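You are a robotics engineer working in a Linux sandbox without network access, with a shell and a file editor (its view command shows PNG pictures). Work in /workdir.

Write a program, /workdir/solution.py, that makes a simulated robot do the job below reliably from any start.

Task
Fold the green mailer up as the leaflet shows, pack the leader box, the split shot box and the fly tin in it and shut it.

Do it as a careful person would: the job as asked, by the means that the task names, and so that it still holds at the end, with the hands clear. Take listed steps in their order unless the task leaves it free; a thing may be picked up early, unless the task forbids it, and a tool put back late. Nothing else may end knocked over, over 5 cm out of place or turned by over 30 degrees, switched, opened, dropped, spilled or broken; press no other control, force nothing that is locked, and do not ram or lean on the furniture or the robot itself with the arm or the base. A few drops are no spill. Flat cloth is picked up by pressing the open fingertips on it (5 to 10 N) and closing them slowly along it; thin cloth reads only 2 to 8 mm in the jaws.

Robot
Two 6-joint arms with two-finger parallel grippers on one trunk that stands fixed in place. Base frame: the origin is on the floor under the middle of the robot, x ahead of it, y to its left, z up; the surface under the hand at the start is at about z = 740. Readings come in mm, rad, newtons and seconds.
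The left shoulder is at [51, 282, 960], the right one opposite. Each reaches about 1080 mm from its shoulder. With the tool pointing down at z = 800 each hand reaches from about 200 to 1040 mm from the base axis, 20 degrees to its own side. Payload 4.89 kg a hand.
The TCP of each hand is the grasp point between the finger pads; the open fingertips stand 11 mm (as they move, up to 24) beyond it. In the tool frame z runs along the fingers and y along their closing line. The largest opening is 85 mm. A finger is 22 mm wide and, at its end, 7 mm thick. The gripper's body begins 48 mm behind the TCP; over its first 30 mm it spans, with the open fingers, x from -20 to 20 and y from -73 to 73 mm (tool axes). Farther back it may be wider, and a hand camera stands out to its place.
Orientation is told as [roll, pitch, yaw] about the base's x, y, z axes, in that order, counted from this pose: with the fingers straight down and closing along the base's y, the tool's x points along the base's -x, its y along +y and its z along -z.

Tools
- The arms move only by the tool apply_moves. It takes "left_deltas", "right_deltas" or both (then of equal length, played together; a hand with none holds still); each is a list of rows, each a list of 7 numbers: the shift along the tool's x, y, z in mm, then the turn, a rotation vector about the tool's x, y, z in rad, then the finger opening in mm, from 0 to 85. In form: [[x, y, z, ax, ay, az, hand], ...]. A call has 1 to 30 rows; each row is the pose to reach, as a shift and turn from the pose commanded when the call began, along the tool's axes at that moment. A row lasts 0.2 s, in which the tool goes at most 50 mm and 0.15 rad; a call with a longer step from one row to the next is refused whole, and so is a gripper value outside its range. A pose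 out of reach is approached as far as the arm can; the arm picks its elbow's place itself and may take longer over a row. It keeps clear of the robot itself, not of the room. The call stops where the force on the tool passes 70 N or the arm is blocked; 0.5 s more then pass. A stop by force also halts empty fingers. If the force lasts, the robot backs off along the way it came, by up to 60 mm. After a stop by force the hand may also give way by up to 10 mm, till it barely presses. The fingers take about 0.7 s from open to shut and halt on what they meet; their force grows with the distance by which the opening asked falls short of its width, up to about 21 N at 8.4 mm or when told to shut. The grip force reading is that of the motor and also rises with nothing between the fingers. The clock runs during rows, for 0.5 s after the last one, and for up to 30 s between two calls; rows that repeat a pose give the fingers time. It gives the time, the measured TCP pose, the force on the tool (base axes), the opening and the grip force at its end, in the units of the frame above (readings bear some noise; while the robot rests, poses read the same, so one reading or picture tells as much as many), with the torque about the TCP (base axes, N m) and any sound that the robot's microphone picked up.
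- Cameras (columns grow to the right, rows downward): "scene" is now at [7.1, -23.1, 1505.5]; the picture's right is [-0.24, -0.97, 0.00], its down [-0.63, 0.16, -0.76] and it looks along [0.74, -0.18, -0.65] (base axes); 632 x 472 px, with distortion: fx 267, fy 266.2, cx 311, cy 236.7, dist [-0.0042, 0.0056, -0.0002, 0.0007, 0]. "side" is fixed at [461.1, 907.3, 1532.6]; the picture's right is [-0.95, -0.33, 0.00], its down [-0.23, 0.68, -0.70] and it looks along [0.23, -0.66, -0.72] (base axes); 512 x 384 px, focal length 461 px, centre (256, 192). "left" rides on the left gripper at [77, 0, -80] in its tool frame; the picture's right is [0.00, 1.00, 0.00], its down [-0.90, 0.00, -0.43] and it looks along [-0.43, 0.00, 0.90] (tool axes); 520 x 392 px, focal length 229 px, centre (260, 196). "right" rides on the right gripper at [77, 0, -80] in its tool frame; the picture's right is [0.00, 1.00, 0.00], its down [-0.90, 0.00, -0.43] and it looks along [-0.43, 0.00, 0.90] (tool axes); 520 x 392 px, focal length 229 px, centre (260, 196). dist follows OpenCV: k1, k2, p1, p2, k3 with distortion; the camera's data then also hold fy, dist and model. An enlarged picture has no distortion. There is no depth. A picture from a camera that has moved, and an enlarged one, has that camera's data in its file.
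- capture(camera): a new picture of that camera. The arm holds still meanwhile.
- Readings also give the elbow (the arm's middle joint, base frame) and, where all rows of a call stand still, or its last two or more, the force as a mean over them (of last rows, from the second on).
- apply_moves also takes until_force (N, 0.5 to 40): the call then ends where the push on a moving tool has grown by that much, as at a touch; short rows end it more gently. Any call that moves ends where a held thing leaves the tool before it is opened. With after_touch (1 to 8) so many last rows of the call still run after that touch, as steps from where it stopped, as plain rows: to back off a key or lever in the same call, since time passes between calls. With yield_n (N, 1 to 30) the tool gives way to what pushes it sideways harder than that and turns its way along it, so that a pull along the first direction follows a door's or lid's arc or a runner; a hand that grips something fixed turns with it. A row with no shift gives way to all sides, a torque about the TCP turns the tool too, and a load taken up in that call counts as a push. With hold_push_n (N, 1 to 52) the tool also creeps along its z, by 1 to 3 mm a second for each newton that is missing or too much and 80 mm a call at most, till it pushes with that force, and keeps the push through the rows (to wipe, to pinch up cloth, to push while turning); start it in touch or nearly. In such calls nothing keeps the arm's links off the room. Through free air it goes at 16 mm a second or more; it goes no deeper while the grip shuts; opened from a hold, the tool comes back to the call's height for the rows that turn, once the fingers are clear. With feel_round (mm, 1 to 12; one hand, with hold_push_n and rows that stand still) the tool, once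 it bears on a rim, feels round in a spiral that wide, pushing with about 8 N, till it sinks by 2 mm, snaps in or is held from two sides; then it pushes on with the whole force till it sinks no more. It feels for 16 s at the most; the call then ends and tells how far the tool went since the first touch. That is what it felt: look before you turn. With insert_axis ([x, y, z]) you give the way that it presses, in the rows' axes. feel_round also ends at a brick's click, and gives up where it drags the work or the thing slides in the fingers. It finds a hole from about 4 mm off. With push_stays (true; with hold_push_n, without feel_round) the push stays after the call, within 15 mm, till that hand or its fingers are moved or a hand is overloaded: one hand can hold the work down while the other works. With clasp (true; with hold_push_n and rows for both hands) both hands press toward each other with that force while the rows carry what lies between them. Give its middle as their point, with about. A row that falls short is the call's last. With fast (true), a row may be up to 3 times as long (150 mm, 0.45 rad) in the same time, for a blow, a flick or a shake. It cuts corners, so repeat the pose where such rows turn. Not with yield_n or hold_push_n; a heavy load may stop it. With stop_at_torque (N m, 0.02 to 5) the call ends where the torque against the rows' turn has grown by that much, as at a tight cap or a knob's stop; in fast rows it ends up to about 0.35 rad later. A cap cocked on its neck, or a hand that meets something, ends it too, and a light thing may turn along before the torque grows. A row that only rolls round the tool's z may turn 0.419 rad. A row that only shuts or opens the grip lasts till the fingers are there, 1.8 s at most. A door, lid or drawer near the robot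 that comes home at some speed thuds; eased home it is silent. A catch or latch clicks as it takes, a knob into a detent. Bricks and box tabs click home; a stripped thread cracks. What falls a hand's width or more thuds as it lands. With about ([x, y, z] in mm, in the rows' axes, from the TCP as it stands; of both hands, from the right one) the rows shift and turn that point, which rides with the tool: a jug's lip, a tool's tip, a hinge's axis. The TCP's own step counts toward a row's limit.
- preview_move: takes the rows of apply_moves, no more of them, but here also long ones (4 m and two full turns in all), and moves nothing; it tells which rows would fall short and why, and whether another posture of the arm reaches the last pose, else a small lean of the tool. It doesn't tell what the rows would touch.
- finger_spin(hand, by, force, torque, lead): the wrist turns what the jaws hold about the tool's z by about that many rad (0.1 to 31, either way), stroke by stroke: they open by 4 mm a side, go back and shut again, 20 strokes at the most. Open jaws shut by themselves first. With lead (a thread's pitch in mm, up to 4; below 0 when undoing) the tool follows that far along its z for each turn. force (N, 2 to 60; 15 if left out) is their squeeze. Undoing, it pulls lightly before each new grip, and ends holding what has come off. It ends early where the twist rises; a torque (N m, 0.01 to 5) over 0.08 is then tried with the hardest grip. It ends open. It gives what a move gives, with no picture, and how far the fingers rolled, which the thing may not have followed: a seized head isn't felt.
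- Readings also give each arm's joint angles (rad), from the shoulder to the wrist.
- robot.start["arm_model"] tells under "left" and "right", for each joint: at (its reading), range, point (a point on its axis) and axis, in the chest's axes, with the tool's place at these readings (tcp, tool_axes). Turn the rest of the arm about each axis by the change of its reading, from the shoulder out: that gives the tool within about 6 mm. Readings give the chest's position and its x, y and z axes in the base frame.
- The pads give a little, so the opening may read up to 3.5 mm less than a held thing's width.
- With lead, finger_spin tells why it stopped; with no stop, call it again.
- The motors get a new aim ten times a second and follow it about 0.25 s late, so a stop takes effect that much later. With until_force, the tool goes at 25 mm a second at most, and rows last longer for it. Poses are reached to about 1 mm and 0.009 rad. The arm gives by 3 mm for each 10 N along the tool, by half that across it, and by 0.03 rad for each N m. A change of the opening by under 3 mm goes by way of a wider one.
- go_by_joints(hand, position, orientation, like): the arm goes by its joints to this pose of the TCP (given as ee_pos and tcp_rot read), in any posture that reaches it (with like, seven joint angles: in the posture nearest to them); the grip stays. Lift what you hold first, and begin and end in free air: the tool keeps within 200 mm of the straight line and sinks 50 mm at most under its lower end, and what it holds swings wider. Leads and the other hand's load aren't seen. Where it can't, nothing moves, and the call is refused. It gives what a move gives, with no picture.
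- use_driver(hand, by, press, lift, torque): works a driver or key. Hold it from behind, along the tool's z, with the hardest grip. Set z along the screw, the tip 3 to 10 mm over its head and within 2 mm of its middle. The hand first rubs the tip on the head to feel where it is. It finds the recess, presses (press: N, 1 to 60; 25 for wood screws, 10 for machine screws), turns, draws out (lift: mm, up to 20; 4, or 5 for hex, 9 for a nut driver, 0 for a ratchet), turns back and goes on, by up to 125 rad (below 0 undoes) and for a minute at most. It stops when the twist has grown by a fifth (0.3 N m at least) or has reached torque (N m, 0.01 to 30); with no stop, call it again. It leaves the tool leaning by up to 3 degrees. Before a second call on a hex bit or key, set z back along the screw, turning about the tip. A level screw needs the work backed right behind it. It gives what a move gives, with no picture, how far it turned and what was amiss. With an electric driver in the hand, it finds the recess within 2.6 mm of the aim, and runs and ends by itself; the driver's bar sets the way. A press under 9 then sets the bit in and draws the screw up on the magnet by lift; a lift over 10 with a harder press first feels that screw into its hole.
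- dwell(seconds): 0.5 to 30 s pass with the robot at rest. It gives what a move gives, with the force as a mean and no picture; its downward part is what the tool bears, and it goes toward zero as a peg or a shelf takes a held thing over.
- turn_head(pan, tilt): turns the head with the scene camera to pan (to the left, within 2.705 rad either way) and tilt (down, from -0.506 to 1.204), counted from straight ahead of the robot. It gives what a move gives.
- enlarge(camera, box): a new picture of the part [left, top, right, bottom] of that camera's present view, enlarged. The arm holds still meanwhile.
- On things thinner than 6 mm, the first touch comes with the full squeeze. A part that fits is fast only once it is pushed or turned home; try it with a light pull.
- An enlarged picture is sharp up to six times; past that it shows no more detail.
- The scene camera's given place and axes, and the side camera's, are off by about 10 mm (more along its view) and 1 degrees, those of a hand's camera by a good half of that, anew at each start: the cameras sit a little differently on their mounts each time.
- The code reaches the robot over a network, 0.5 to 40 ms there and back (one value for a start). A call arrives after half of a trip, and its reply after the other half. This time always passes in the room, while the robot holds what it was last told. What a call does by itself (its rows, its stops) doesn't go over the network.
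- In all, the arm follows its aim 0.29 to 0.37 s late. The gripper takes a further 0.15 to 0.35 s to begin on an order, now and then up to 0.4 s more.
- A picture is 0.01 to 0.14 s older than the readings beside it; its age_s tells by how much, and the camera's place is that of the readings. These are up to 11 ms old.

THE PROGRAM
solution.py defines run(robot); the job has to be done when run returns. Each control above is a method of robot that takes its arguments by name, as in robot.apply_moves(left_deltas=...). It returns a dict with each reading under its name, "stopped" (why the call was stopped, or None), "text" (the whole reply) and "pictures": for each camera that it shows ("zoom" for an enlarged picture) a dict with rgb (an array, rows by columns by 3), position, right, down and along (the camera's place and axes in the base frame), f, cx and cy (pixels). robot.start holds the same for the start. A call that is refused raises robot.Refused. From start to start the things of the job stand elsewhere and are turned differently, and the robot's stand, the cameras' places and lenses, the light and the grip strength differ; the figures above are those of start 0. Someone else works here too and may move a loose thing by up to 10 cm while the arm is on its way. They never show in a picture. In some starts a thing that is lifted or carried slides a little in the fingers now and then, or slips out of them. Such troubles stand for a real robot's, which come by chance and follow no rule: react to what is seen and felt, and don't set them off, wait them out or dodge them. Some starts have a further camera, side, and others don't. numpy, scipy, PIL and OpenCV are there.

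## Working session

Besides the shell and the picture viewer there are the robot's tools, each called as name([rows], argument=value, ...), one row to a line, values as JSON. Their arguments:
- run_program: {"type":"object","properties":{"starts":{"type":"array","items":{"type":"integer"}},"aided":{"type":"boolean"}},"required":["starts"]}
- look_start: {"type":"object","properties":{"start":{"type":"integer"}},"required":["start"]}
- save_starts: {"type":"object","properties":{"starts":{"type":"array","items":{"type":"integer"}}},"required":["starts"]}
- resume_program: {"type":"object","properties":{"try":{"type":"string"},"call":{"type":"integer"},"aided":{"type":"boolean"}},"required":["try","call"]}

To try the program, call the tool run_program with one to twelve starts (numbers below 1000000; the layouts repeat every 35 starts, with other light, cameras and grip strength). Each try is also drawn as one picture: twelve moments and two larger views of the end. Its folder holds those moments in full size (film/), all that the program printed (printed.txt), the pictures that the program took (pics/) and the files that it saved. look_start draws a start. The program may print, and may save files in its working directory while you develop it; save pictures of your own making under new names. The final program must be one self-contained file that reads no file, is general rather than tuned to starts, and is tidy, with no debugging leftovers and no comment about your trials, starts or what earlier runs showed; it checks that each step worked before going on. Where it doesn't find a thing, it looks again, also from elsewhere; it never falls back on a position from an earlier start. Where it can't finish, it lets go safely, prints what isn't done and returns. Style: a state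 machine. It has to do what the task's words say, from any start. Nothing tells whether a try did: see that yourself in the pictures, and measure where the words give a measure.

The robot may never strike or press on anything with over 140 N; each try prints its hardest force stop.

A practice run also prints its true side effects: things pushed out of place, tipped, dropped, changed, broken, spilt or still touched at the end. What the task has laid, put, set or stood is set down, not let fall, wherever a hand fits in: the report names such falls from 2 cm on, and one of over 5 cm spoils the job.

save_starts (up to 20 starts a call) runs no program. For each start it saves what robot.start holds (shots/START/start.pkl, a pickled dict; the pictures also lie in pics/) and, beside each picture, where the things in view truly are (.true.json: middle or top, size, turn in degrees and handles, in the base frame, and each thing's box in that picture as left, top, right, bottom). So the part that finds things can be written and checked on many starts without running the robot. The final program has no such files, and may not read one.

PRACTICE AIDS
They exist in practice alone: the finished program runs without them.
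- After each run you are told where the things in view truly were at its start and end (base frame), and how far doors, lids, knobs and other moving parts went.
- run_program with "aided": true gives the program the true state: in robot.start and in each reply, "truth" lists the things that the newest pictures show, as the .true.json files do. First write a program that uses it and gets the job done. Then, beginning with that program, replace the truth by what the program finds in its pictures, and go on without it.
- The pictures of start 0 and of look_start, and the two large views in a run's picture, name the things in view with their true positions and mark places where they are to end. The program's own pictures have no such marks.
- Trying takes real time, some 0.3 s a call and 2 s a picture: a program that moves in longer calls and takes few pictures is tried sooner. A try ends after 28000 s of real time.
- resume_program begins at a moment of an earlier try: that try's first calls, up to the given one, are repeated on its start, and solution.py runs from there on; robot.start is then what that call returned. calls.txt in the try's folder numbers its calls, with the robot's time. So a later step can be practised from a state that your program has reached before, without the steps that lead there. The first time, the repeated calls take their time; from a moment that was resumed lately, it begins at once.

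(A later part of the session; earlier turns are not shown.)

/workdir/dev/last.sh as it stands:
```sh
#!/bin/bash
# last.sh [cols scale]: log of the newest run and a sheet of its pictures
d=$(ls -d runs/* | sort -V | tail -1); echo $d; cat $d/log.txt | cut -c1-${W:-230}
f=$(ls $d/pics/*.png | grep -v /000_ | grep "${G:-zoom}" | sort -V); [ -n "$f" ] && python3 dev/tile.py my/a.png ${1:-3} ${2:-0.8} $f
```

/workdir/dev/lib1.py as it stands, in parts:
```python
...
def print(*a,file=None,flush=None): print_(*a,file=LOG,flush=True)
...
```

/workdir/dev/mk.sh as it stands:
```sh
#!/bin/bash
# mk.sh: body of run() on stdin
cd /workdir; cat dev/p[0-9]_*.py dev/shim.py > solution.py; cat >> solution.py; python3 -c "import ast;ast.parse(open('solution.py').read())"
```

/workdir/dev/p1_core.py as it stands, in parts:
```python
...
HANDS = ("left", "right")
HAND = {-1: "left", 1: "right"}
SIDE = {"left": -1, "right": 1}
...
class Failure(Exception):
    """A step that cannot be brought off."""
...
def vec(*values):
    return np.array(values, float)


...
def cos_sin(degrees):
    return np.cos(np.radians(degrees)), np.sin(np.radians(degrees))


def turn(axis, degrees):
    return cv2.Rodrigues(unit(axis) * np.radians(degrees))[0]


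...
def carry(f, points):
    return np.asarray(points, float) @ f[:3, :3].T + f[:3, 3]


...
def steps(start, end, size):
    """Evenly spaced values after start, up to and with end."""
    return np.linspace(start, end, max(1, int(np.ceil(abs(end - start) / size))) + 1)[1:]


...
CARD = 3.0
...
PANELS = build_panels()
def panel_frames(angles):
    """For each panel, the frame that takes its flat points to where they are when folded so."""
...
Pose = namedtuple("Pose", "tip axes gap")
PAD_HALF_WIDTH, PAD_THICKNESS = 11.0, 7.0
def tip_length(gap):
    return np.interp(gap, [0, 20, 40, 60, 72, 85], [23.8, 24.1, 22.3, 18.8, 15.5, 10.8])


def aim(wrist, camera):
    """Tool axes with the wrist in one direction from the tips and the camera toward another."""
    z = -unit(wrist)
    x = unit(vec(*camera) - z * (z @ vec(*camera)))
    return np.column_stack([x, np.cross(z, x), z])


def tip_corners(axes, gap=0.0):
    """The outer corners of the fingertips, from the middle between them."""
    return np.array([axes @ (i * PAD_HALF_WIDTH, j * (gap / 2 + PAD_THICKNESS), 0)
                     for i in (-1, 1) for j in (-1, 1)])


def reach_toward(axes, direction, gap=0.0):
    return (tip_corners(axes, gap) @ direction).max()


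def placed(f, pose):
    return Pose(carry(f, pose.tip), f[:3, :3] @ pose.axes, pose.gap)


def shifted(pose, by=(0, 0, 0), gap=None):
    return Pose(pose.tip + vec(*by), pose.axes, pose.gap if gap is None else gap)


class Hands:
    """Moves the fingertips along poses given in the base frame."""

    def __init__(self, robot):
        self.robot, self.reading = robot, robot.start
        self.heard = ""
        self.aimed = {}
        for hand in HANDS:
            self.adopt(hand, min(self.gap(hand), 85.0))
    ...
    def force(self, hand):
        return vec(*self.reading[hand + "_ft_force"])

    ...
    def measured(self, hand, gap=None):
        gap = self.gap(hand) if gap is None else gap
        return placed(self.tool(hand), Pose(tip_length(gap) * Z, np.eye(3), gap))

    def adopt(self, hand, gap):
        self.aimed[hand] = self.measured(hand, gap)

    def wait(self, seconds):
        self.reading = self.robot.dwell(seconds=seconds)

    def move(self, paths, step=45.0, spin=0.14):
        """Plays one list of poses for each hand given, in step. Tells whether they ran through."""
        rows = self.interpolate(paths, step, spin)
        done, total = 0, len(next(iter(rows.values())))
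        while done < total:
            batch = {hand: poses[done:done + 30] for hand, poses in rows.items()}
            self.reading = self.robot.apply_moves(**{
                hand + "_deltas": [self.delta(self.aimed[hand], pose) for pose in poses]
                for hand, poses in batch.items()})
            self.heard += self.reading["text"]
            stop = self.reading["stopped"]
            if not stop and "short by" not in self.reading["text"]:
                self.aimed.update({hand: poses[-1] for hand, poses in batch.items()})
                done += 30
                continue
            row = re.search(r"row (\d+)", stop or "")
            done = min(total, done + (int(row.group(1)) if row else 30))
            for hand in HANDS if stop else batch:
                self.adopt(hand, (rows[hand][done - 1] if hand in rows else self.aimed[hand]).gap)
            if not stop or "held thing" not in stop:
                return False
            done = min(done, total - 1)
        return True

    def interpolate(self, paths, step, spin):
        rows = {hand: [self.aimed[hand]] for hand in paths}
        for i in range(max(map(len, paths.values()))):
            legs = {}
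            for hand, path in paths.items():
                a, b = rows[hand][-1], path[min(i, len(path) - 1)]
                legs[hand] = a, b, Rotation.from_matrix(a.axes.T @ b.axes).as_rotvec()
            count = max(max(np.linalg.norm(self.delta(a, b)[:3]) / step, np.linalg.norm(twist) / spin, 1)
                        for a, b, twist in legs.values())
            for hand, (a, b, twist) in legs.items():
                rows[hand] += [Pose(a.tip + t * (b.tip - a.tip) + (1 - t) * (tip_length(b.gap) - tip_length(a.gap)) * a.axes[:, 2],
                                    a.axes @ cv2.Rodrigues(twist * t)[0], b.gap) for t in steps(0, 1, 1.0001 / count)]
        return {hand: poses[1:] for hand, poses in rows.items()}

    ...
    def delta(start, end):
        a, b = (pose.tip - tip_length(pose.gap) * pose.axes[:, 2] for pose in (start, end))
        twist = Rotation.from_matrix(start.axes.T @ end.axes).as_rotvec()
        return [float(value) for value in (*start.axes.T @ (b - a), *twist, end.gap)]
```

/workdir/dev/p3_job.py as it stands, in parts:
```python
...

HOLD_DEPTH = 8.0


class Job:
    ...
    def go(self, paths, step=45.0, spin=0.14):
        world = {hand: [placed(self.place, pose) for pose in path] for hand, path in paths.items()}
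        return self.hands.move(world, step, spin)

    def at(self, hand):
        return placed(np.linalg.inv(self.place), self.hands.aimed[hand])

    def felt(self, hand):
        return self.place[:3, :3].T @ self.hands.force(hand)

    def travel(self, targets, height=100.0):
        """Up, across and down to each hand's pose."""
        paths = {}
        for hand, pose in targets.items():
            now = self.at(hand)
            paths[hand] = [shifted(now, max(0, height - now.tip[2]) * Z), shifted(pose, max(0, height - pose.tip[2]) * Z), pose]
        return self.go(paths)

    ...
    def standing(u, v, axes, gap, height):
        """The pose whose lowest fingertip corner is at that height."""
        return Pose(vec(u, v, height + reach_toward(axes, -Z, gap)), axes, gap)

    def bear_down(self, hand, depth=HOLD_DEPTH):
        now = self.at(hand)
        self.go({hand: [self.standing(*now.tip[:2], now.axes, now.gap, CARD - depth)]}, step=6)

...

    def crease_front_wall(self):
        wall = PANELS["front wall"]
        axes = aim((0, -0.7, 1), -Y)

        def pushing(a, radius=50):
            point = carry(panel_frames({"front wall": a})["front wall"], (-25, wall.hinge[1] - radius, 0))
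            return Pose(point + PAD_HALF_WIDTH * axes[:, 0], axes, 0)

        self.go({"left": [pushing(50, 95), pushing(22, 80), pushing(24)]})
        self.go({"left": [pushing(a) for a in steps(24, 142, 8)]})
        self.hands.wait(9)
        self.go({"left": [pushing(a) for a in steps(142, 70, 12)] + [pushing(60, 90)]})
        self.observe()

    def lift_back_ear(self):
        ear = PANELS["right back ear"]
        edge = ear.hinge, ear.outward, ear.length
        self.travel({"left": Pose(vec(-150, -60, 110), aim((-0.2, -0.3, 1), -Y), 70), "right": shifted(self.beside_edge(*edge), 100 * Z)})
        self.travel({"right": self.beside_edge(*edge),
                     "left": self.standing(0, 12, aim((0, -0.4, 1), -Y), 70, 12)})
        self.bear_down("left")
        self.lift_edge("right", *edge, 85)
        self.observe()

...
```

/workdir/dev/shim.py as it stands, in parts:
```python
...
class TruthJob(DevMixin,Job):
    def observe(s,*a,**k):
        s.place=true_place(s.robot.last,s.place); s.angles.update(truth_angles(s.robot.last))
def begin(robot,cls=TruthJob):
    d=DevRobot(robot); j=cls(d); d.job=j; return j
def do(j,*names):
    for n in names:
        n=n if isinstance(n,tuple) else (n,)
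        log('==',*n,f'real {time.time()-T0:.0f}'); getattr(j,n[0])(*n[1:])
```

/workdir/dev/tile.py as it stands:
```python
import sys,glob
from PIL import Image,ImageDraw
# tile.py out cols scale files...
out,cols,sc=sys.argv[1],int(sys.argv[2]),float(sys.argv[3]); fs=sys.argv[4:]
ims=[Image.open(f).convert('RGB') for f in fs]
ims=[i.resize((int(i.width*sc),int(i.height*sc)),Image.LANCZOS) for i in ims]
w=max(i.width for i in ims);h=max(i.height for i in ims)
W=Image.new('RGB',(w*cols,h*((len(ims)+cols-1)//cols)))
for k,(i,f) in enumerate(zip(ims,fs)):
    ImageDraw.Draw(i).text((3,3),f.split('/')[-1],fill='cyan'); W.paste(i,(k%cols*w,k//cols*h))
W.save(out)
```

View /workdir/my/a.png

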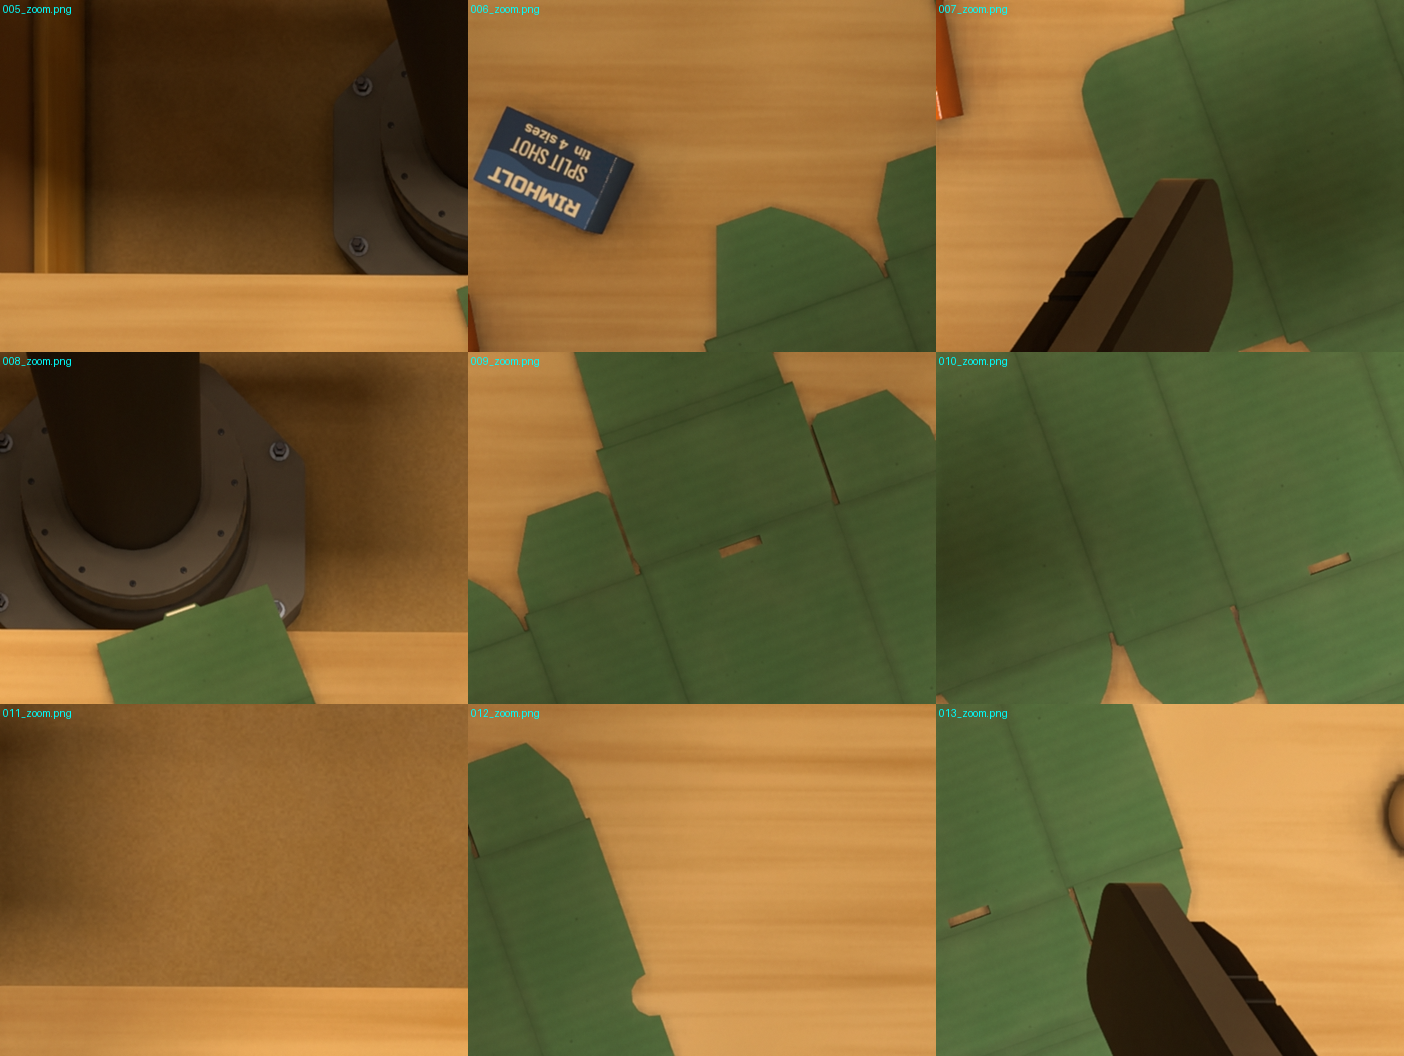

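```bash
cd /workdir; python3 - <<'E'
s=open('dev/p1_core.py').read()
a=s.index("    def move(self"); b=s.index("    def interpolate")
s=s[:a]+'''    def move(self, paths, step=45.0, spin=0.14):
        """Plays one list of poses for each hand given, in step. Tells whether they ran through."""
        rows, hiccups = self.interpolate(paths, step, spin), 0
        while any(rows.values()):
            self.reading = self.robot.apply_moves(**{
                hand + "_deltas": [self.delta(self.aimed[hand], pose) for pose in poses[:30]]
                for hand, poses in rows.items()})
            self.heard += self.reading["text"]
            stop = self.reading["stopped"]
            if not stop and "short by" not in self.reading["text"]:
                self.aimed.update({hand: poses[:30][-1] for hand, poses in rows.items()})
                rows = {hand: poses[30:] for hand, poses in rows.items()}
                continue
            number = re.search(r"row (\\d+)", stop or "")
            rows = {hand: poses[min(len(poses), int(number.group(1)) if number else 30) - 1:]
                    for hand, poses in rows.items()}
            for hand in HANDS if stop else rows:
                self.adopt(hand, (rows[hand][0] if hand in rows else self.aimed[hand]).gap)
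            hiccups += 1
            if "held thing" not in (stop or "") or hiccups > 4:
                return False
            rows = self.interpolate(rows, step, spin)
        return True

'''+s[b:]
s=s.replace('''class Hands:''','''def pressing(pose, force):
    """Where to aim so that the springy arm, held up at this pose, exerts that force."""
    along = pose.axes[:, 2]
    return shifted(pose, 0.23 * vec(*force) + 0.25 * along * (along @ vec(*force)))


class Hands:''')
open('dev/p1_core.py','w').write(s)
s=open('dev/p3_job.py').read()
a=s.index("    def bear_down"); b=s.index("    def crease_front_wall")
s=s[:a]+'''    def bear_down(self, hand, force):
        now = self.at(hand)
        self.go({hand: [pressing(self.standing(*now.tip[:2], now.axes, now.gap, CARD), -force * Z)]}, step=6)

    def let_up(self, hand):
        now = self.at(hand)
        tip = placed(np.linalg.inv(self.place), self.hands.measured(hand)).tip
        self.go({hand: [self.standing(*tip[:2], now.axes, now.gap, 12)]}, step=12)

    def beside_edge(self, hinge, outward, length):
        return Pose(vec(*hinge[:2], 8) + outward * (length + PAD_HALF_WIDTH + 7), aim(Z, outward), 0)

    def lift_edge(self, hand, hinge, outward, length, angle, squeeze):
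        """Presses a fingertip against a flat panel's edge and rubs it up along its arc."""
        axes = self.at(hand).axes

        def on_arc(a, radius):
            c, s = cos_sin(a)
            sink = np.interp(a, [0, 40], [CARD / 2 - 0.3, 0.5])
            return Pose(hinge + outward * (radius * c + sink * s + PAD_HALF_WIDTH) + Z * (radius * s - sink * c), axes, 0)

        radius = length - 2.5
        self.go({hand: [on_arc(0, length + 7), on_arc(0, radius)]}, step=3)
        for _ in range(4):
            push = self.felt(hand) @ outward
            if push > squeeze - 2:
                break
            radius -= np.clip((squeeze - push) / 2.2, 1, 5)
            self.go({hand: [on_arc(0, radius)] * 2}, step=3)
        true = (carry(np.linalg.inv(self.place), self.hands.measured(hand).tip) - hinge) @ outward - PAD_HALF_WIDTH
        hinge = hinge + outward * (true - length)
        radius -= true - length
        self.go({hand: [on_arc(a, radius) for a in steps(0, 10, 1.5)]})
        self.go({hand: [on_arc(a, radius) for a in steps(10, 30, 3.5)]})
        self.go({hand: [on_arc(a, np.interp(a, [30, 75], [radius, length - 3])) for a in steps(30, angle, 5)]})
        self.go({hand: [on_arc(angle, length + 15)]}, step=6)

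    def lift_front_wall(self):
        wall = PANELS["front wall"]
        edge = wall.hinge - 25 * X, wall.outward, wall.length
        self.travel({"left": self.beside_edge(*edge),
                     "right": self.standing(0, 12, aim((0, 0.4, 1), -Y), 70, 12)})
        self.bear_down("right", 35)
        self.lift_edge("left", *edge, 75, 15)
        self.observe()

'''+s[b:]
s=s.replace('''        ear = PANELS["right back ear"]
''','''        ear = PANELS["right back ear"]
        self.let_up("right")
''').replace('''self.bear_down("left")
        self.lift_edge("right", *edge, 85)''','''self.bear_down("left", 30)
        self.lift_edge("right", *edge, 85, 9)''').replace("HOLD_DEPTH = 8.0\n\n","")
open('dev/p3_job.py','w').write(s)
E
dev/mk.sh <<'E'
def run(robot):
    j=begin(robot); j.observe()
    do(j,'lift_front_wall','crease_front_wall','lift_back_ear','crease_back_wall')
E
```

```text
(no output)
```

run_program(starts=[16], aided=true)

```text
start 16: the program ran to its end; ended at 86 s after 40 calls; force stops 0; side effects: none; picture: runs/012_start16/film.png
truly, at the start (base frame, mm): green mailer middle [701.0, -79.0, 741.0], turned -95.0 degrees; leader box middle [863.0, -352.0, 748.0], turned 107.0 degrees; green mailer inside top [705.0, -79.0, 743.0], turned -95.0 degrees; split shot box middle [573.0, -371.0, 748.0], turned -164.0 degrees; fly tin middle [615.0, 174.0, 749.0], turned -50.0 degrees; green mailer right inner wall middle [682.0, -277.0, 741.0], turned to -0.0 degrees (shut 90.0, open 0.0); green mailer right wall top middle [685.0, -243.0, 741.0], turned to -0.0 degrees (shut 90.0, open 0.0); green mailer right outer wall middle [688.0, -208.0, 741.0], turned to -0.0 degrees (shut 90.0, open 0.0); green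 mailer right front ear middle [608.0, -188.0, 741.0], turned to -0.0 degrees (shut 90.0, open 0.0); green mailer left inner wall middle [720.0, 119.0, 741.0], turned to -0.0 degrees (shut 90.0, open 0.0); green mailer left front ear middle [631.0, 46.0, 741.0], turned to -0.0 degrees (shut 90.0, open 0.0); green mailer left wall top middle [716.0, 85.0, 741.0], turned to -0.0 degrees (shut 90.0, open 0.0); green mailer left outer wall middle [713.0, 51.0, 741.0], turned to -0.0 degrees (shut 90.0, open 0.0); green mailer right back ear middle [771.0, -203.0, 741.0], turned to 0.0 degrees (shut 90.0, open 0.0); green mailer left back ear middle [793.0, 31.0, 741.0], turned to 0.0 degrees (shut 90.0, open 0.0); green mailer front wall middle [618.0, -71.0, 741.0], turned to 0.0 degrees (shut 90.0, open 0.0)
truly, at the end (base frame, mm): green mailer middle [712.0, -77.0, 741.0], turned -98.0 degrees; leader box middle [863.0, -352.0, 748.0], turned 107.0 degrees; green mailer inside top [716.0, -78.0, 743.0], turned -98.0 degrees; split shot box middle [573.0, -371.0, 748.0], turned -164.0 degrees; fly tin middle [615.0, 174.0, 749.0], turned -50.0 degrees; green mailer right back ear middle [749.0, -201.0, 772.0], turned to 6.7 degrees (shut 90.0, open 0.0); green mailer right lid wing middle [764.0, -195.0, 853.0], turned to 0.1 degrees (shut 90.0, open 0.0); green mailer right wall top middle [690.0, -240.0, 742.0], turned to -0.1 degrees (shut 90.0, open 0.0); green mailer right inner wall middle [685.0, -274.0, 742.0], turned to -0.1 degrees (shut 90.0, open 0.0); green mailer right outer wall middle [694.0, -206.0, 742.0], turned to 0.4 degrees (shut 90.0, open 0.0); green mailer right front ear middle [639.0, -185.0, 771.0], turned to -0.5 degrees (shut 90.0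, open 0.0); green mailer left inner wall middle [740.0, 120.0, 742.0], turned to 0.2 degrees (shut 90.0, open 0.0); green mailer left front ear middle [671.0, 47.0, 771.0], turned to -0.5 degrees (shut 90.0, open 0.0); green mailer left wall top middle [735.0, 86.0, 742.0], turned to 0.4 degrees (shut 90.0, open 0.0); green mailer left outer wall middle [730.0, 52.0, 742.0], turned to 0.3 degrees (shut 90.0, open 0.0); green mailer left lid wing middle [794.0, 23.0, 853.0], turned to 0.1 degrees (shut 90.0, open 0.0)
truly, parts that move: green mailer right inner wall turns from 90 (shut) to 0 (open) degrees: -0 at the start, -0.1 to -0 on the way, -0.1 at the end; green mailer right wall top turns from 90 (shut) to 0 (open) degrees: -0 at the start, -0.1 to -0 on the way, -0.1 at the end; green mailer right outer wall turns from 90 (shut) to 0 (open) degrees: -0 at the start, -0 to 0.8 on the way, 0.4 at the end; green mailer right front ear turns from 90 (shut) to 0 (open) degrees: -0 at the start, -0.5 to -0 on the way, -0.5 at the end; green mailer left inner wall turns from 90 (shut) to 0 (open) degrees: -0 at the start, -0.1 to 0.3 on the way, 0.2 at the end; green mailer left front ear turns from 90 (shut) to 0 (open) degrees: -0 at the start, -0.5 to 0.2 on the way, -0.5 at the end; green mailer left wall top turns from 90 (shut) to 0 (open) degrees: -0 at the start, -0.1 to 0.4 on the way, 0.4 at the end; green mailer left outer wall turns from 90 (shut) to 0 (open) degrees: -0 at the start, -0 to 0.9 on the way, 0.3 at the end
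```

```bash
cd /workdir; dev/last.sh
```

```text
runs/012_start16
== lift_front_wall real 0
 1 t3 L(-24,-131,7.3)g0 R(-0,12,15.9)g70 | M=(701,-79,-95,0)
 2 t5 R(-0,11,6.1)g73 fR(1,-4,31) | 
 3 t7 L(-25,-125,0.4)g0 fL(-2,-5,2) fR(1,-4,30) | 
 4 t8 L(-25,-123,0.1)g0 fL(-2,-14,2) fR(1,0,29) | M=(702,-79,-96,0) row=1
 5 t11 L(-25,-123,9.1)g0 fL(-3,-12,-2) fR(1,1,29) | F=8
 6 t12 L(-25,-117,27.8)g0 fL(-1,-15,2) fR(0,3,28) | F=26 M=(703,-79,-96,0)
 7 t15 L(-26,-77,60.2)g0 fR(1,2,28) | F=22
 8 t16 L(-24,-82,77.1)g0 fR(1,2,30) | 
== crease_front_wall real 31
 9 t18 L(-23,-113,16.8)g0 fL(-1,-21,7) fR(3,7,26) | F=20 M=(709,-80,-97,0) lbe=1 low=1
 10 t22 L(-24,-23,29.3)g0 fL(1,-1,4) fR(2,7,26) | F=134 low=0 row=0
 11 t32 fL(0,-2,3) fR(3,7,24) | 
 12 t34 L(-24,-110,71.5)g0 fR(2,7,25) | F=79
== lift_back_ear real 62
 13 t35 R(2,6,11.8)g70 | M=(708,-79,-97,0) stopped in row 3 (right hand): the held thing left the tool; the commanded pose is now the measured one
 14 t36 R(-0,8,16.2)g70 | 
 15 t40 L(-150,-60,112.2)g70 R(161,79,109.2)g0 | 
 16 t42 L(0,12,17.7)g70 R(160,77,8.7)g0 | 
 17 t44 L(2,13,6.6)g72 fL(-3,-5,22) | M=(708,-80,-97,0)
 18 t46 fL(-4,-3,22) R(153,78,1.2)g0 fR(10,-0,1) | M=(709,-79,-97,0)
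 19 t48 fL(-4,-5,22) R(152,78,9.1)g0 fR(8,1,2) | rbe=10
 20 t50 fL(-4,-5,22) R(146,78,24.2)g0 fR(7,-0,2) | rbe=29
 21 t53 fL(-4,-3,23) R(110,78,48.3)g0 fR(1,-0,6) | rbe=84
 22 t54 fL(-4,-5,21) R(112,77,64.1)g0 | rbe=40
== crease_back_wall real 90
 23 t57 fL(-2,-4,21) R(138,80,46.1)g14 | 
 24 t59 fL(-3,-3,22) R(109,70,19.6)g14 | rbe=43
 25 t60 fL(-4,-6,22) R(110,70,19.3)g3 fR(3,2,-1) | rbe=48
 28 t63 fL(-4,-2,22) R(115,58,21.6)g3 fR(3,2,-2) | B=43 M=(710,-79,-96,0) rbe=28
 29 t65 fL(-4,-2,22) R(119,51,20.2)g3 fR(6,4,-4) | B=85 low=1 rbe=9
 32 t66 L(-0,7,30.0)g70 fR(-0,1,2) | B=82 M=(707,-76,-96,3) rbe=8 stopped in row 3 (left hand): the held thing left the tool; the commanded pose is now the measured one
 33 t68 L(-241,-44,108.0)g70 | M=(707,-77,-96,2)
 34 t70 R(117,45,19.2)g3 | B=114 M=(711,-76,-98,1) rbe=-3
 35 t72 R(117,40,18.1)g3 fR(-0,1,6) | B=140 rbe=-11
 36 t82 fR(-1,1,4) | B=141
 39 t84 R(118,51,20.0)g3 fR(-1,0,2) | B=84 M=(712,-77,-98,0) rbe=7
 40 t86 R(160,52,61.5)g20 | low=0
```

```bash
cd /workdir; ls runs | tail -3; ls runs/012_start16/pics | grep png; dev/last.sh 3 0.7 >/dev/null; cat dev/p3_job.py | sed -n 30,90p
```

```text
010_start20
011_start16
012_start16
000_left.png
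000_right.png
000_scene.png
000_side.png
035_zoom.png
036_zoom.png
040_zoom.png
041_zoom.png
049_zoom.png
050_zoom.png
        return self.go(paths)

    @staticmethod
    def standing(u, v, axes, gap, height):
        """The pose whose lowest fingertip corner is at that height."""
        return Pose(vec(u, v, height + reach_toward(axes, -Z, gap)), axes, gap)

    def bear_down(self, hand, force):
        now = self.at(hand)
        self.go({hand: [pressing(self.standing(*now.tip[:2], now.axes, now.gap, CARD), -force * Z)]}, step=6)

    def let_up(self, hand):
        now = self.at(hand)
        tip = placed(np.linalg.inv(self.place), self.hands.measured(hand)).tip
        self.go({hand: [self.standing(*tip[:2], now.axes, now.gap, 12)]}, step=12)

    def beside_edge(self, hinge, outward, length):
        return Pose(vec(*hinge[:2], 8) + outward * (length + PAD_HALF_WIDTH + 7), aim(Z, outward), 0)

    def lift_edge(self, hand, hinge, outward, length, angle, squeeze):
        """Presses a fingertip against a flat panel's edge and rubs it up along its arc."""
        axes = self.at(hand).axes

        def on_arc(a, radius):
            c, s = cos_sin(a)
            sink = np.interp(a, [0, 40], [CARD / 2 - 0.3, 0.5])
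            return Pose(hinge + outward * (radius * c + sink * s + PAD_HALF_WIDTH) + Z * (radius * s - sink * c), axes, 0)

        radius = length - 2.5
        self.go({hand: [on_arc(0, length + 7), on_arc(0, radius)]}, step=3)
        for _ in range(4):
            push = self.felt(hand) @ outward
            if push > squeeze - 2:
                break
            radius -= np.clip((squeeze - push) / 2.2, 1, 5)
            self.go({hand: [on_arc(0, radius)] * 2}, step=3)
        true = (carry(np.linalg.inv(self.place), self.hands.measured(hand).tip) - hinge) @ outward - PAD_HALF_WIDTH
        hinge = hinge + outward * (true - length)
        radius -= true - length
        self.go({hand: [on_arc(a, radius) for a in steps(0, 10, 1.5)]})
        self.go({hand: [on_arc(a, radius) for a in steps(10, 30, 3.5)]})
        self.go({hand: [on_arc(a, np.interp(a, [30, 75], [radius, length - 3])) for a in steps(30, angle, 5)]})
        self.go({hand: [on_arc(angle, length + 15)]}, step=6)

    def lift_front_wall(self):
        wall = PANELS["front wall"]
        edge = wall.hinge - 25 * X, wall.outward, wall.length
        self.travel({"left": self.beside_edge(*edge),
                     "right": self.standing(0, 12, aim((0, 0.4, 1), -Y), 70, 12)})
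        self.bear_down("right", 35)
        self.lift_edge("left", *edge, 75, 15)
        self.observe()

    def crease_front_wall(self):
        wall = PANELS["front wall"]
        axes = aim((0, -0.7, 1), -Y)

        def pushing(a, radius=50):
            point = carry(panel_frames({"front wall": a})["front wall"], (-25, wall.hinge[1] - radius, 0))
            return Pose(point + PAD_HALF_WIDTH * axes[:, 0], axes, 0)
```

View /workdir/my/a.png

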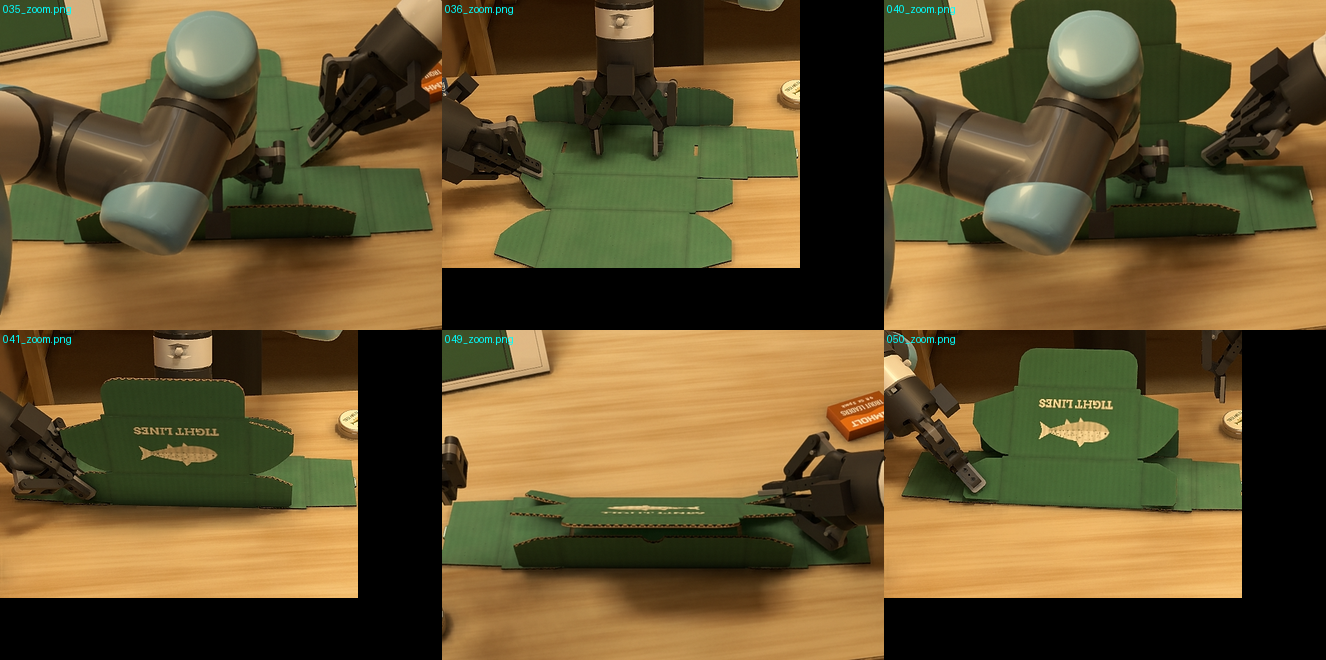

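```bash
cd /workdir
python3 - <<'E'
s=open('dev/p1_core.py').read()
s=s.replace('''def placed(f, pose):''','''def finger_points(gap):
    """Points along the fingers' edges, in tool axes from the middle between the tips."""
    pad = [(11, 0, 37), (11, 0, 0), (11, 7, 0), (11, 7, 37), (19, 7, 42), (19, 7, 60)]
    back = [(7, 7, 3), (7, 13, 14), (7, 13, 35), (13, 23, 44), (13, 32, 51)]
    edge = np.vstack([np.linspace(a, b, 16) for line in (pad, back) for a, b in zip(line, line[1:])])
    return np.vstack([(edge + gap / 2 * Y) * (i, j, -1) for i in (-1, 1) for j in (-1, 1)])


def within(outline, points):
    """Which of the points lie inside the outline."""
    a, b = outline, np.roll(outline, -1, axis=0)
    x, y = points[:, :1], points[:, 1:2]
    crosses = (a[:, 1] > y) != (b[:, 1] > y)
    beyond = ((b[:, 0] - a[:, 0]) * (y - a[:, 1]) > (x - a[:, 0]) * (b[:, 1] - a[:, 1])) == (b[:, 1] > a[:, 1])
    return (crosses & beyond).sum(axis=1) % 2 == 1


def touching(angles, name, spot, axes, gap=0.0):
    """The pose in which the fingers just touch a panel's outer face, the tips at a spot of the blank."""
    f = panel_frames(angles)[name]
    local = f[:3, :3].T @ axes
    corners = tip_corners(local, gap)
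    weights = np.exp(corners[:, 2] / 2)
    tip = vec(*spot, 0) - weights @ corners / weights.sum()
    points = tip + finger_points(gap) @ local.T
    tip[2] -= points[within(PANELS[name].outline, points), 2].max()
    return Pose(carry(f, tip), axes, gap)


def placed(f, pose):''')
open('dev/p1_core.py','w').write(s)
E
cat > dev/p3_job.py <<'E'


# ---------------------------------------------------------------- the job

def blend(at, stations, values):
    return vec(*(np.interp(at, stations, column) for column in zip(*values)))


class Job:
    def __init__(self, robot):
        self.robot = robot
        self.hands = Hands(robot)
        self.place = np.eye(4)
        self.angles = {}

    # -- moves in the mailer's frame

    def go(self, paths, step=45.0, spin=0.14):
        world = {hand: [placed(self.place, pose) for pose in path] for hand, path in paths.items()}
        return self.hands.move(world, step, spin)

    def at(self, hand):
        return placed(np.linalg.inv(self.place), self.hands.aimed[hand])

    def really_at(self, hand):
        return placed(np.linalg.inv(self.place), self.hands.measured(hand))

    def felt(self, hand):
        return self.place[:3, :3].T @ self.hands.force(hand)

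    def travel(self, targets, height=100.0):
        """Up, across and down to each hand's pose."""
        paths = {}
        for hand, pose in targets.items():
            now = self.at(hand)
            paths[hand] = [shifted(now, max(0, height - now.tip[2]) * Z), shifted(pose, max(0, height - pose.tip[2]) * Z), pose]
        return self.go(paths)

    @staticmethod
    def standing(u, v, axes, gap, height):
        """The pose whose lowest fingertip corner is at that height."""
        return Pose(vec(u, v, height + reach_toward(axes, -Z, gap)), axes, gap)

    @staticmethod
    def aside(hand):
        return Pose(vec(SIDE[hand] * 220, -50, 130), aim(Z, -Y), 0)

    def bear_down(self, hand, force):
        now = self.at(hand)
        self.go({hand: [pressing(self.standing(*now.tip[:2], now.axes, now.gap, CARD), -force * Z)]}, step=6)

    def let_up(self, hand):
        now = self.at(hand)
        self.go({hand: [self.standing(*self.really_at(hand).tip[:2], now.axes, now.gap, 12)]}, step=12)

    def bent(self, changes):
        return {**self.angles, **changes}

    @staticmethod
    def beside_edge(name, offset):
        panel = PANELS[name]
        return Pose(vec(*panel.hinge[:2], 8) + offset + panel.outward * (panel.length + PAD_HALF_WIDTH + 8), aim(Z, panel.outward), 0)

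    def rub_up(self, hand, name, offset, squeeze):
        """Presses a fingertip against a flat panel's edge and rubs it up along its arc."""
        panel = PANELS[name]
        outward, length, axes = panel.outward, panel.length, aim(Z, panel.outward)

        def on_arc(a, radius):
            c, s = cos_sin(a)
            return Pose(hinge + outward * (radius * c + PAD_HALF_WIDTH) + Z * (radius * s - 1.3), axes, 0)

        hinge = panel.hinge + offset
        for attempt in range(3):
            bite = 2.5
            self.go({hand: [on_arc(0, length + 8), on_arc(0, length - bite)]}, step=4)
            for _ in range(4):
                missing = squeeze + 2 * attempt - self.felt(hand) @ outward
                if missing < 2:
                    break
                bite += np.clip(missing / 2.2, 1, 5)
                self.go({hand: [on_arc(0, length - bite)] * 2}, step=3)
            error = (self.really_at(hand).tip - hinge) @ outward - PAD_HALF_WIDTH - length
            hinge, bite = hinge + error * outward, bite + error
            self.go({hand: [on_arc(a, length - bite) for a in (*steps(0, 9, 1.5), *steps(9, 30, 3.5))]})
            follows = self.felt(hand) @ outward > 2
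            self.go({hand: [on_arc(a, length - bite) for a in steps(30, 50, 5)] + [on_arc(46, length + 12), on_arc(20, length + 16)]})
            if follows:
                return
        raise Failure(f"the {name} does not come up off the table")

    def scoop(self, name, offset, radius, angle, lean):
        """A fingertip under a panel that is hinged on the table, leaning away from its crease."""
        panel = PANELS[name]
        c, s = cos_sin(lean)
        axes = aim(s * panel.outward + c * Z, panel.outward)
        c, s = cos_sin(angle)
        corner = panel.hinge + offset + panel.outward * (radius * c + CARD / 2 * s) + Z * (radius * s - CARD / 2 * c)
        tip = corner + PAD_HALF_WIDTH * axes[:, 0]
        return Pose(vec(*tip[:2], max(tip[2], 1 + reach_toward(axes, -Z))), axes, 0)

    def raise_front_wall(self):
        name, offset = "front wall", -25 * X
        self.travel({"left": self.beside_edge(name, offset), "right": self.standing(-10, 14, aim((0, 0.4, 1), -Y), 70, 12)})
        self.bear_down("right", 38)
        self.rub_up("left", name, offset, 14)

        def under(a, radius=52):
            return self.scoop(name, offset, radius, a, np.interp(a, [10, 40], [20, 35]))

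        self.go({"left": [under(5, 80), under(8, 66), under(8, 55)] + [under(a) for a in steps(8, 146, 7)]})
        self.hands.wait(9)
        self.go({"left": [under(a) for a in steps(146, 70, 12)] + [under(60, 90)]})
        self.let_up("right")
        self.observe()

    def raise_back_wall(self):
        name = "right back ear"
        self.travel({"left": self.aside("left"), "right": shifted(self.beside_edge(name, 0), 100 * Z)})
        self.travel({"right": self.beside_edge(name, 0), "left": self.standing(0, 12, aim((0, -0.4, 1), -Y), 70, 12)})
        self.bear_down("left", 35)
        self.rub_up("right", name, 0, 8)
        self.go({"right": [self.scoop(name, 0, 62, 5, 15), self.scoop(name, 0, 50, 8, 15)]
                 + [self.scoop(name, 0, 40, a, np.interp(a, [10, 40], [15, 30])) for a in steps(0, 92, 8)]
                 + [self.scoop(name, 0, 45, 50, 30), self.scoop(name, 0, 70, 45, 30)]})

        def on_ear(wall, ear, slant, gap, back=0.0):
            c, s = cos_sin(slant)
            grip = Pose(vec(117, 70, CARD / 2) + back * vec(c, s, 0), aim((c, s, 0), -Y), gap)
            return placed(panel_frames({"back wall": wall, name: ear})[name], grip)

        def swung(wall, gap=0):
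            return on_ear(wall, np.interp(wall, [0, 90, 140], [48, 5, -10]), np.interp(wall, [0, 80], [15, 45]), gap)

        self.go({"right": [on_ear(0, 45, 15, 20, 45)]})
        self.go({"right": [swung(0, 16)]}, step=10)
        self.go({"right": [swung(0)] * 2})
        self.go({"right": [swung(a) for a in steps(0, 85, 5)]})
        self.let_up("left")
        now = self.at("left")
        self.go({"left": [shifted(now, (0, -15, 90)), shifted(now, (-240, -60, 110))]})
        self.go({"right": [swung(a) for a in steps(85, 145, 5)]})
        self.hands.wait(9)
        self.go({"right": [swung(a) for a in steps(145, 84, 8)]})
        self.go({"right": [swung(84, 20)] * 2 + [on_ear(84, 5, 45, 20, 60)]})
        self.observe()

    def fold_ears(self, hand):
        s, other = SIDE[hand], HAND[-SIDE[hand]]
        leans = {"back": ([0, 50, 140], [(1.2 * s, 0, 1), (0.9 * s, -0.35, 1), (0.25 * s, -0.35, 1)]),
                 "front": ([0, 90, 140], [(0.3 * s, -0.4, 1), (0.35 * s, -0.1, 1), (0.4 * s, -0.05, 1)])}

        def pushing(end, a):
            name = f"{hand} {end} ear"
            return touching(self.bent({name: a}), name, (s * 128, 76 if end == "back" else -76), aim(blend(a, *leans[end]), -Y))

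        first = pushing("back", -20)
        self.travel({hand: shifted(first, (s * 45, 0, 20)), other: self.standing(-s * 170, -5, aim((0, -0.1, 1), -Y), 60, 12)})
        self.bear_down(other, 25)
        for end in ("back", "front"):
            if end == "front":
                self.travel({hand: pushing(end, -20)}, height=85)
            self.go({hand: [pushing(end, a) for a in steps(-30, 145, 8)]})
            self.hands.wait(9)
            self.go({hand: [pushing(end, a) for a in steps(145, 65, 12)]})
        self.let_up(other)
        self.observe()

    def raise_side(self, hand):
        s, other = SIDE[hand], HAND[-SIDE[hand]]
        inner, outer, offset = hand + " inner wall", hand + " outer wall", -20 * Y
        self.travel({hand: self.beside_edge(inner, offset), other: self.standing(-s * 42, -5, aim((0, -0.15, 1), -Y), 0, 12)})
        self.bear_down(other, 30)
        self.rub_up(hand, inner, offset, 9)
        under = [self.scoop(inner, offset, r, a, lean) for r, a, lean in ((78, 5, 20), (64, 8, 20), (54, 8, 20), (52, 16, 28), (52, 24, 36), (50, 32, 44))]
        self.go({hand: under})
        self.go({hand: [self.scoop(outer, offset * t, r, a, 45) for t, r, a in ((1, 100, 17), (0.5, 75, 20), (0, 52, 24))]}, step=10)
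        self.go({hand: [self.scoop(outer, 0, 52, a, 45) for a in steps(24, 60, 6)]})
        self.go({hand: [self.scoop(outer, 0, 52, a, 45) for a in steps(60, 95, 6)]})
        self.hands.wait(6)
        self.snap()
        self.go({hand: [self.scoop(outer, 0, 52, a, 45) for a in steps(95, 45, 12)] + [self.scoop(outer, 0, 110, 30, 45)]})
        self.observe()

    def roll_side(self, hand):
        s = SIDE[hand]
        face = PANELS["right outer wall"].hinge[0] + CARD / 2

        def astride(out, height, lean, gap):
            """The outer finger's tip so far outside the upright wall; the other finger reaches over it."""
            c, sin = cos_sin(lean)
            return Pose(vec(s * (face + out - gap / 2 * c), 0, height + gap / 2 * sin), aim((s * sin, -0.15, c), -Y), gap)

        self.go({hand: [astride(105, 45, 50, 60)]})
        self.go({hand: [astride(70, 54, 50, 60), astride(35, 54, 50, 60), astride(0, 45, 50, 60)]}, step=10)
        self.go({hand: [astride(0, 45, lean, 40 + 0.4 * lean) for lean in steps(50, 0, 5)]})
        self.snap()
        self.go({hand: [astride(0, 30, 0, 36)]}, step=5)
        self.go({hand: [astride(0, 27, 0, gap) for gap in steps(36, 12, 4)]})
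        self.go({hand: [shifted(astride(0, 27, 0, 10), gap=0)] * 3})
        self.snap()
        self.go({hand: [shifted(astride(0, 27, 0, 10), gap=30)] * 2})
        self.go({hand: [shifted(astride(0, 100, 0, 10), gap=30)]})
        self.let_up(HAND[-s])
        self.observe()
E
cat > dev/chk.py <<'E'
"""dry run of Job stages with a fake robot; reports how near the gripper comes to panels"""
import glob,numpy as np
exec(''.join(open(f).read() for f in sorted(glob.glob('/workdir/dev/p[0-9]_*.py'))))
np.set_printoptions(precision=0,suppress=True)
def body_points(gap):
    g=gap/2; L=tip_length(gap); P=[]
    def line(*pts):
        for a,b in zip(pts,pts[1:]): P.append(np.linspace(a,b,14))
    for x in (0,13): line((x,g+32,51),(x,63+g*.24,L+66),(x,63+g*.24,L+80),(x,40,L+92))
    line((19,g+7,42),(19,13,L+76))
    for h in np.arange(L+70,260,6): P.append(np.array([(37*np.cos(t),40*np.sin(t),h) for t in np.linspace(0,1.57,8)]))
    P=np.vstack(P); P=np.vstack([P*(i,j,-1) for i in(-1,1) for j in(-1,1)])
    box=lambda x,y,h:np.array(np.meshgrid(np.linspace(*x,6),np.linspace(*y,6),-np.linspace(*h,8))).reshape(3,-1).T
    return np.vstack([P,box((65,95),(-21,21),(L+84,L+125)),box((-55,-32),(-18,18),(L+84,L+125))])
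def clearance(pose,angles,skip=()):
    out={}; F=panel_frames(angles)
    for part,pts in (('f',finger_points(pose.gap)),('b',body_points(pose.gap))):
        W=pose.tip+pts@pose.axes.T
        if part=='b': out['table/b']=W[:,2].min()
        for n,p in PANELS.items():
            if n in skip and part=='f': continue
            q=carry(np.linalg.inv(F[n]),W); q=q[abs(q[:,2]-1.5)<25]
            if not len(q): continue
            a=p.outline; d=np.roll(a,-1,0)-a; t=np.clip(((q[:,None,:2]-a)*d).sum(2)/(d*d).sum(1),0,1)
            e=np.linalg.norm(q[:,None,:2]-a-t[...,None]*d,axis=2).min(1)*~within(a,q)
            out[n+'/'+part]=np.hypot(e,np.maximum(abs(q[:,2]-1.5)-1.5,0)).min()
    return out
def hands_apart(a,b):
    from scipy.spatial import cKDTree
    A,B=(p.tip+np.vstack([finger_points(p.gap),body_points(p.gap)])@p.axes.T for p in (a,b))
    return cKDTree(A).query(B)[0].min()
class Dry(Job):
    def __init__(s,angles,lim=7):
        s.place=np.eye(4); s.angles=dict(angles); s.hands=Hands.__new__(Hands); s.hands.aimed={h:s.aside(h) for h in HANDS}; s.hands.wait=lambda t:None; s.skip=('base',); s.n=0; s.lim=lim
    def snap(s,*a,**k): pass
    def observe(s,*a,**k): pass
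    def really_at(s,h): return s.at(h)
    def rub_up(s,*a): pass
    def go(s,paths,step=45,spin=.14):
        rows=s.hands.interpolate(paths,8,.14); s.n+=1; worst={}
        for i in range(len(next(iter(rows.values())))):
            for h in rows:
                s.hands.aimed[h]=rows[h][i]
                for k,d in clearance(rows[h][i],s.angles,s.skip).items(): worst[h[0]+':'+k]=min(worst.get(h[0]+':'+k,99),d)
            worst['hands']=min(worst.get('hands',99),hands_apart(*s.hands.aimed.values())-10)
        w={k:round(d) for k,d in worst.items() if d<s.lim}
        if w: print(' go',s.n,w)
        return True
E
cat > /tmp/t.py <<'E'
exec(open('/workdir/dev/chk.py').read())
A={'front wall':82,'back wall':84}
d=Dry(A); d.skip+=('right back ear','right front ear'); print('ears'); d.fold_ears('right')
A.update({f'{a} {b} ear':84 for a in HANDS for b in('front','back')})
d=Dry(A); d.skip+=('right inner wall','right outer wall','right wall top'); print('side'); d.raise_side('right'); print('roll'); d.roll_side('right')
E
python3 /tmp/t.py
```

```text
ears
 go 2 {'l:left outer wall/f': 0, 'l:left inner wall/f': 0}
 go 6 {'r:right front ear/b': 6}
 go 7 {'r:right front ear/b': 6}
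 go 8 {'l:left outer wall/f': 0, 'l:left inner wall/f': 0}
side
 go 2 {'l:left front ear/b': 5}
 go 6 {'r:right front ear/f': 5, 'r:right back ear/f': 4}
 go 7 {'r:right front ear/f': 5, 'r:right back ear/f': 5}
roll
 go 9 {'r:right front ear/f': 0, 'r:right back ear/f': 0}
 go 10 {'r:right front ear/f': 0, 'r:right back ear/f': 0, 'hands': -3}
 go 11 {'r:right front ear/f': 0, 'r:right back ear/f': 0, 'hands': -5}
 go 12 {'r:right front ear/f': 0, 'r:right back ear/f': 0, 'hands': -3}
 go 13 {'r:right front ear/f': 0, 'r:right back ear/f': 0}
 go 14 {'hands': 6}
```

```bash
cd /workdir; cat > /tmp/t.py <<'E'
exec(open('/workdir/dev/chk.py').read())
A={'front wall':90,'back wall':90,'left outer wall':90,'left wall top':90,'left inner wall':90}
A.update({f'{a} {b} ear':90 for a in HANDS for b in('front','back')})
face=99.7
def astride(out, height, lean, gap,s=1):
    c, sin = cos_sin(lean)
    return Pose(vec(s * (face + out - gap / 2 * c), 0, height + gap / 2 * sin), aim((s * sin, -0.15, c), -Y), gap)
W=[astride(0,45,50,60),astride(0,45,25,50),astride(0,45,10,44),astride(0,30,8,36),astride(0,27,4,20),astride(0,27,0,10)]
R=[]
for u in (-40,-50,-60):
  for v in (-8,0,8):
    for lu in (0,-.15):
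      for lv in (-.15,-.3):
        for yaw in (-45,-25,0,25,45):
          p=Job.standing(u,v,aim((lu,lv,1),turn(Z,yaw)@-Y),0,3)
          c=clearance(p,A,('base',)); k=min(c,key=c.get); h=min(hands_apart(p,w) for w in W)
          R.append((round(min(c[k],h-12),1),round(c[k]),k,round(h),u,v,lu,lv,yaw))
for r in sorted(R)[::-1][:12]: print(r)
E
time python3 /tmp/t.py
```

```text
(np.float64(6.0), 8, 'left inner wall/b', 18, -40, 8, 0, -0.3, -25)
(np.float64(4.3), 4, 'front wall/b', 17, -40, -8, 0, -0.15, -25)
(np.float64(3.4), 3, 'front wall/b', 24, -40, 0, 0, -0.3, -25)
(np.float64(2.1), 2, 'lid/b', 28, -50, 8, 0, -0.15, -45)
(np.float64(2.1), 2, 'lid/b', 19, -40, 8, 0, -0.15, -45)
(np.float64(2.1), 2, 'lid/b', 16, -40, 8, 0, -0.15, 45)
(np.float64(1.9), 2, 'left wall top/b', 35, -40, 0, -0.15, -0.15, -45)
(np.float64(1.7), 2, 'left lid wing/b', 36, -40, 8, -0.15, -0.15, -45)
(np.float64(1.3), 1, 'left inner wall/b', 22, -50, 8, 0, -0.15, 45)
(np.float64(0.5), 8, 'left inner wall/b', 12, -40, 0, 0, -0.15, -25)
(np.float64(0.4), 0, 'left wall top/b', 25, -50, 8, 0, -0.3, -25)
(np.float64(0.4), 0, 'front wall/b', 28, -50, 0, 0, -0.15, 45)
real	0m9.700s
user	0m9.867s
sys	0m0.028s
```

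```bash
cd /workdir; python3 - <<'E'
s=open('dev/p3_job.py').read()
s=s.replace("aim((s * sin, -0.15, c), -Y), gap)","aim((s * sin, -0.5, c), -Y), gap)").replace("self.standing(-s * 42, -5, aim((0, -0.15, 1), -Y), 0, 12)","self.standing(-s * 40, 2, aim((0, -0.12, 1), (-0.3 * s, -1, 0)), 0, 12)")
open('dev/p3_job.py','w').write(s)
E
cat > /tmp/t.py <<'E'
exec(open('/workdir/dev/chk.py').read())
A={'front wall':88,'back wall':90}
A.update({f'{a} {b} ear':88 for a in HANDS for b in('front','back')})
d=Dry(A); d.skip+=('right inner wall','right outer wall','right wall top','right front ear','right back ear'); print('side'); d.raise_side('right'); print('roll'); d.roll_side('right')
E
python3 /tmp/t.py
dev/mk.sh <<'E'
def run(robot):
    j=begin(robot); j.observe()
    do(j,'raise_front_wall','raise_back_wall',('fold_ears','right'),('fold_ears','left'),'snap',('raise_side','right'),('roll_side','right'))
E
```

```text
side
 go 1 {'l:lid/b': 4, 'l:tuck flap/b': 4}
 go 2 {'l:lid/b': 3}
 go 6 {'r:right lid wing/b': 5}
roll
 go 10 {'hands': -3}
 go 11 {'hands': -7}
 go 12 {'hands': -5}
 go 13 {'r:right front ear/b': 5}
 go 14 {'hands': 5}
 go 16 {'l:lid/b': 3, 'l:tuck flap/b': 7}
```

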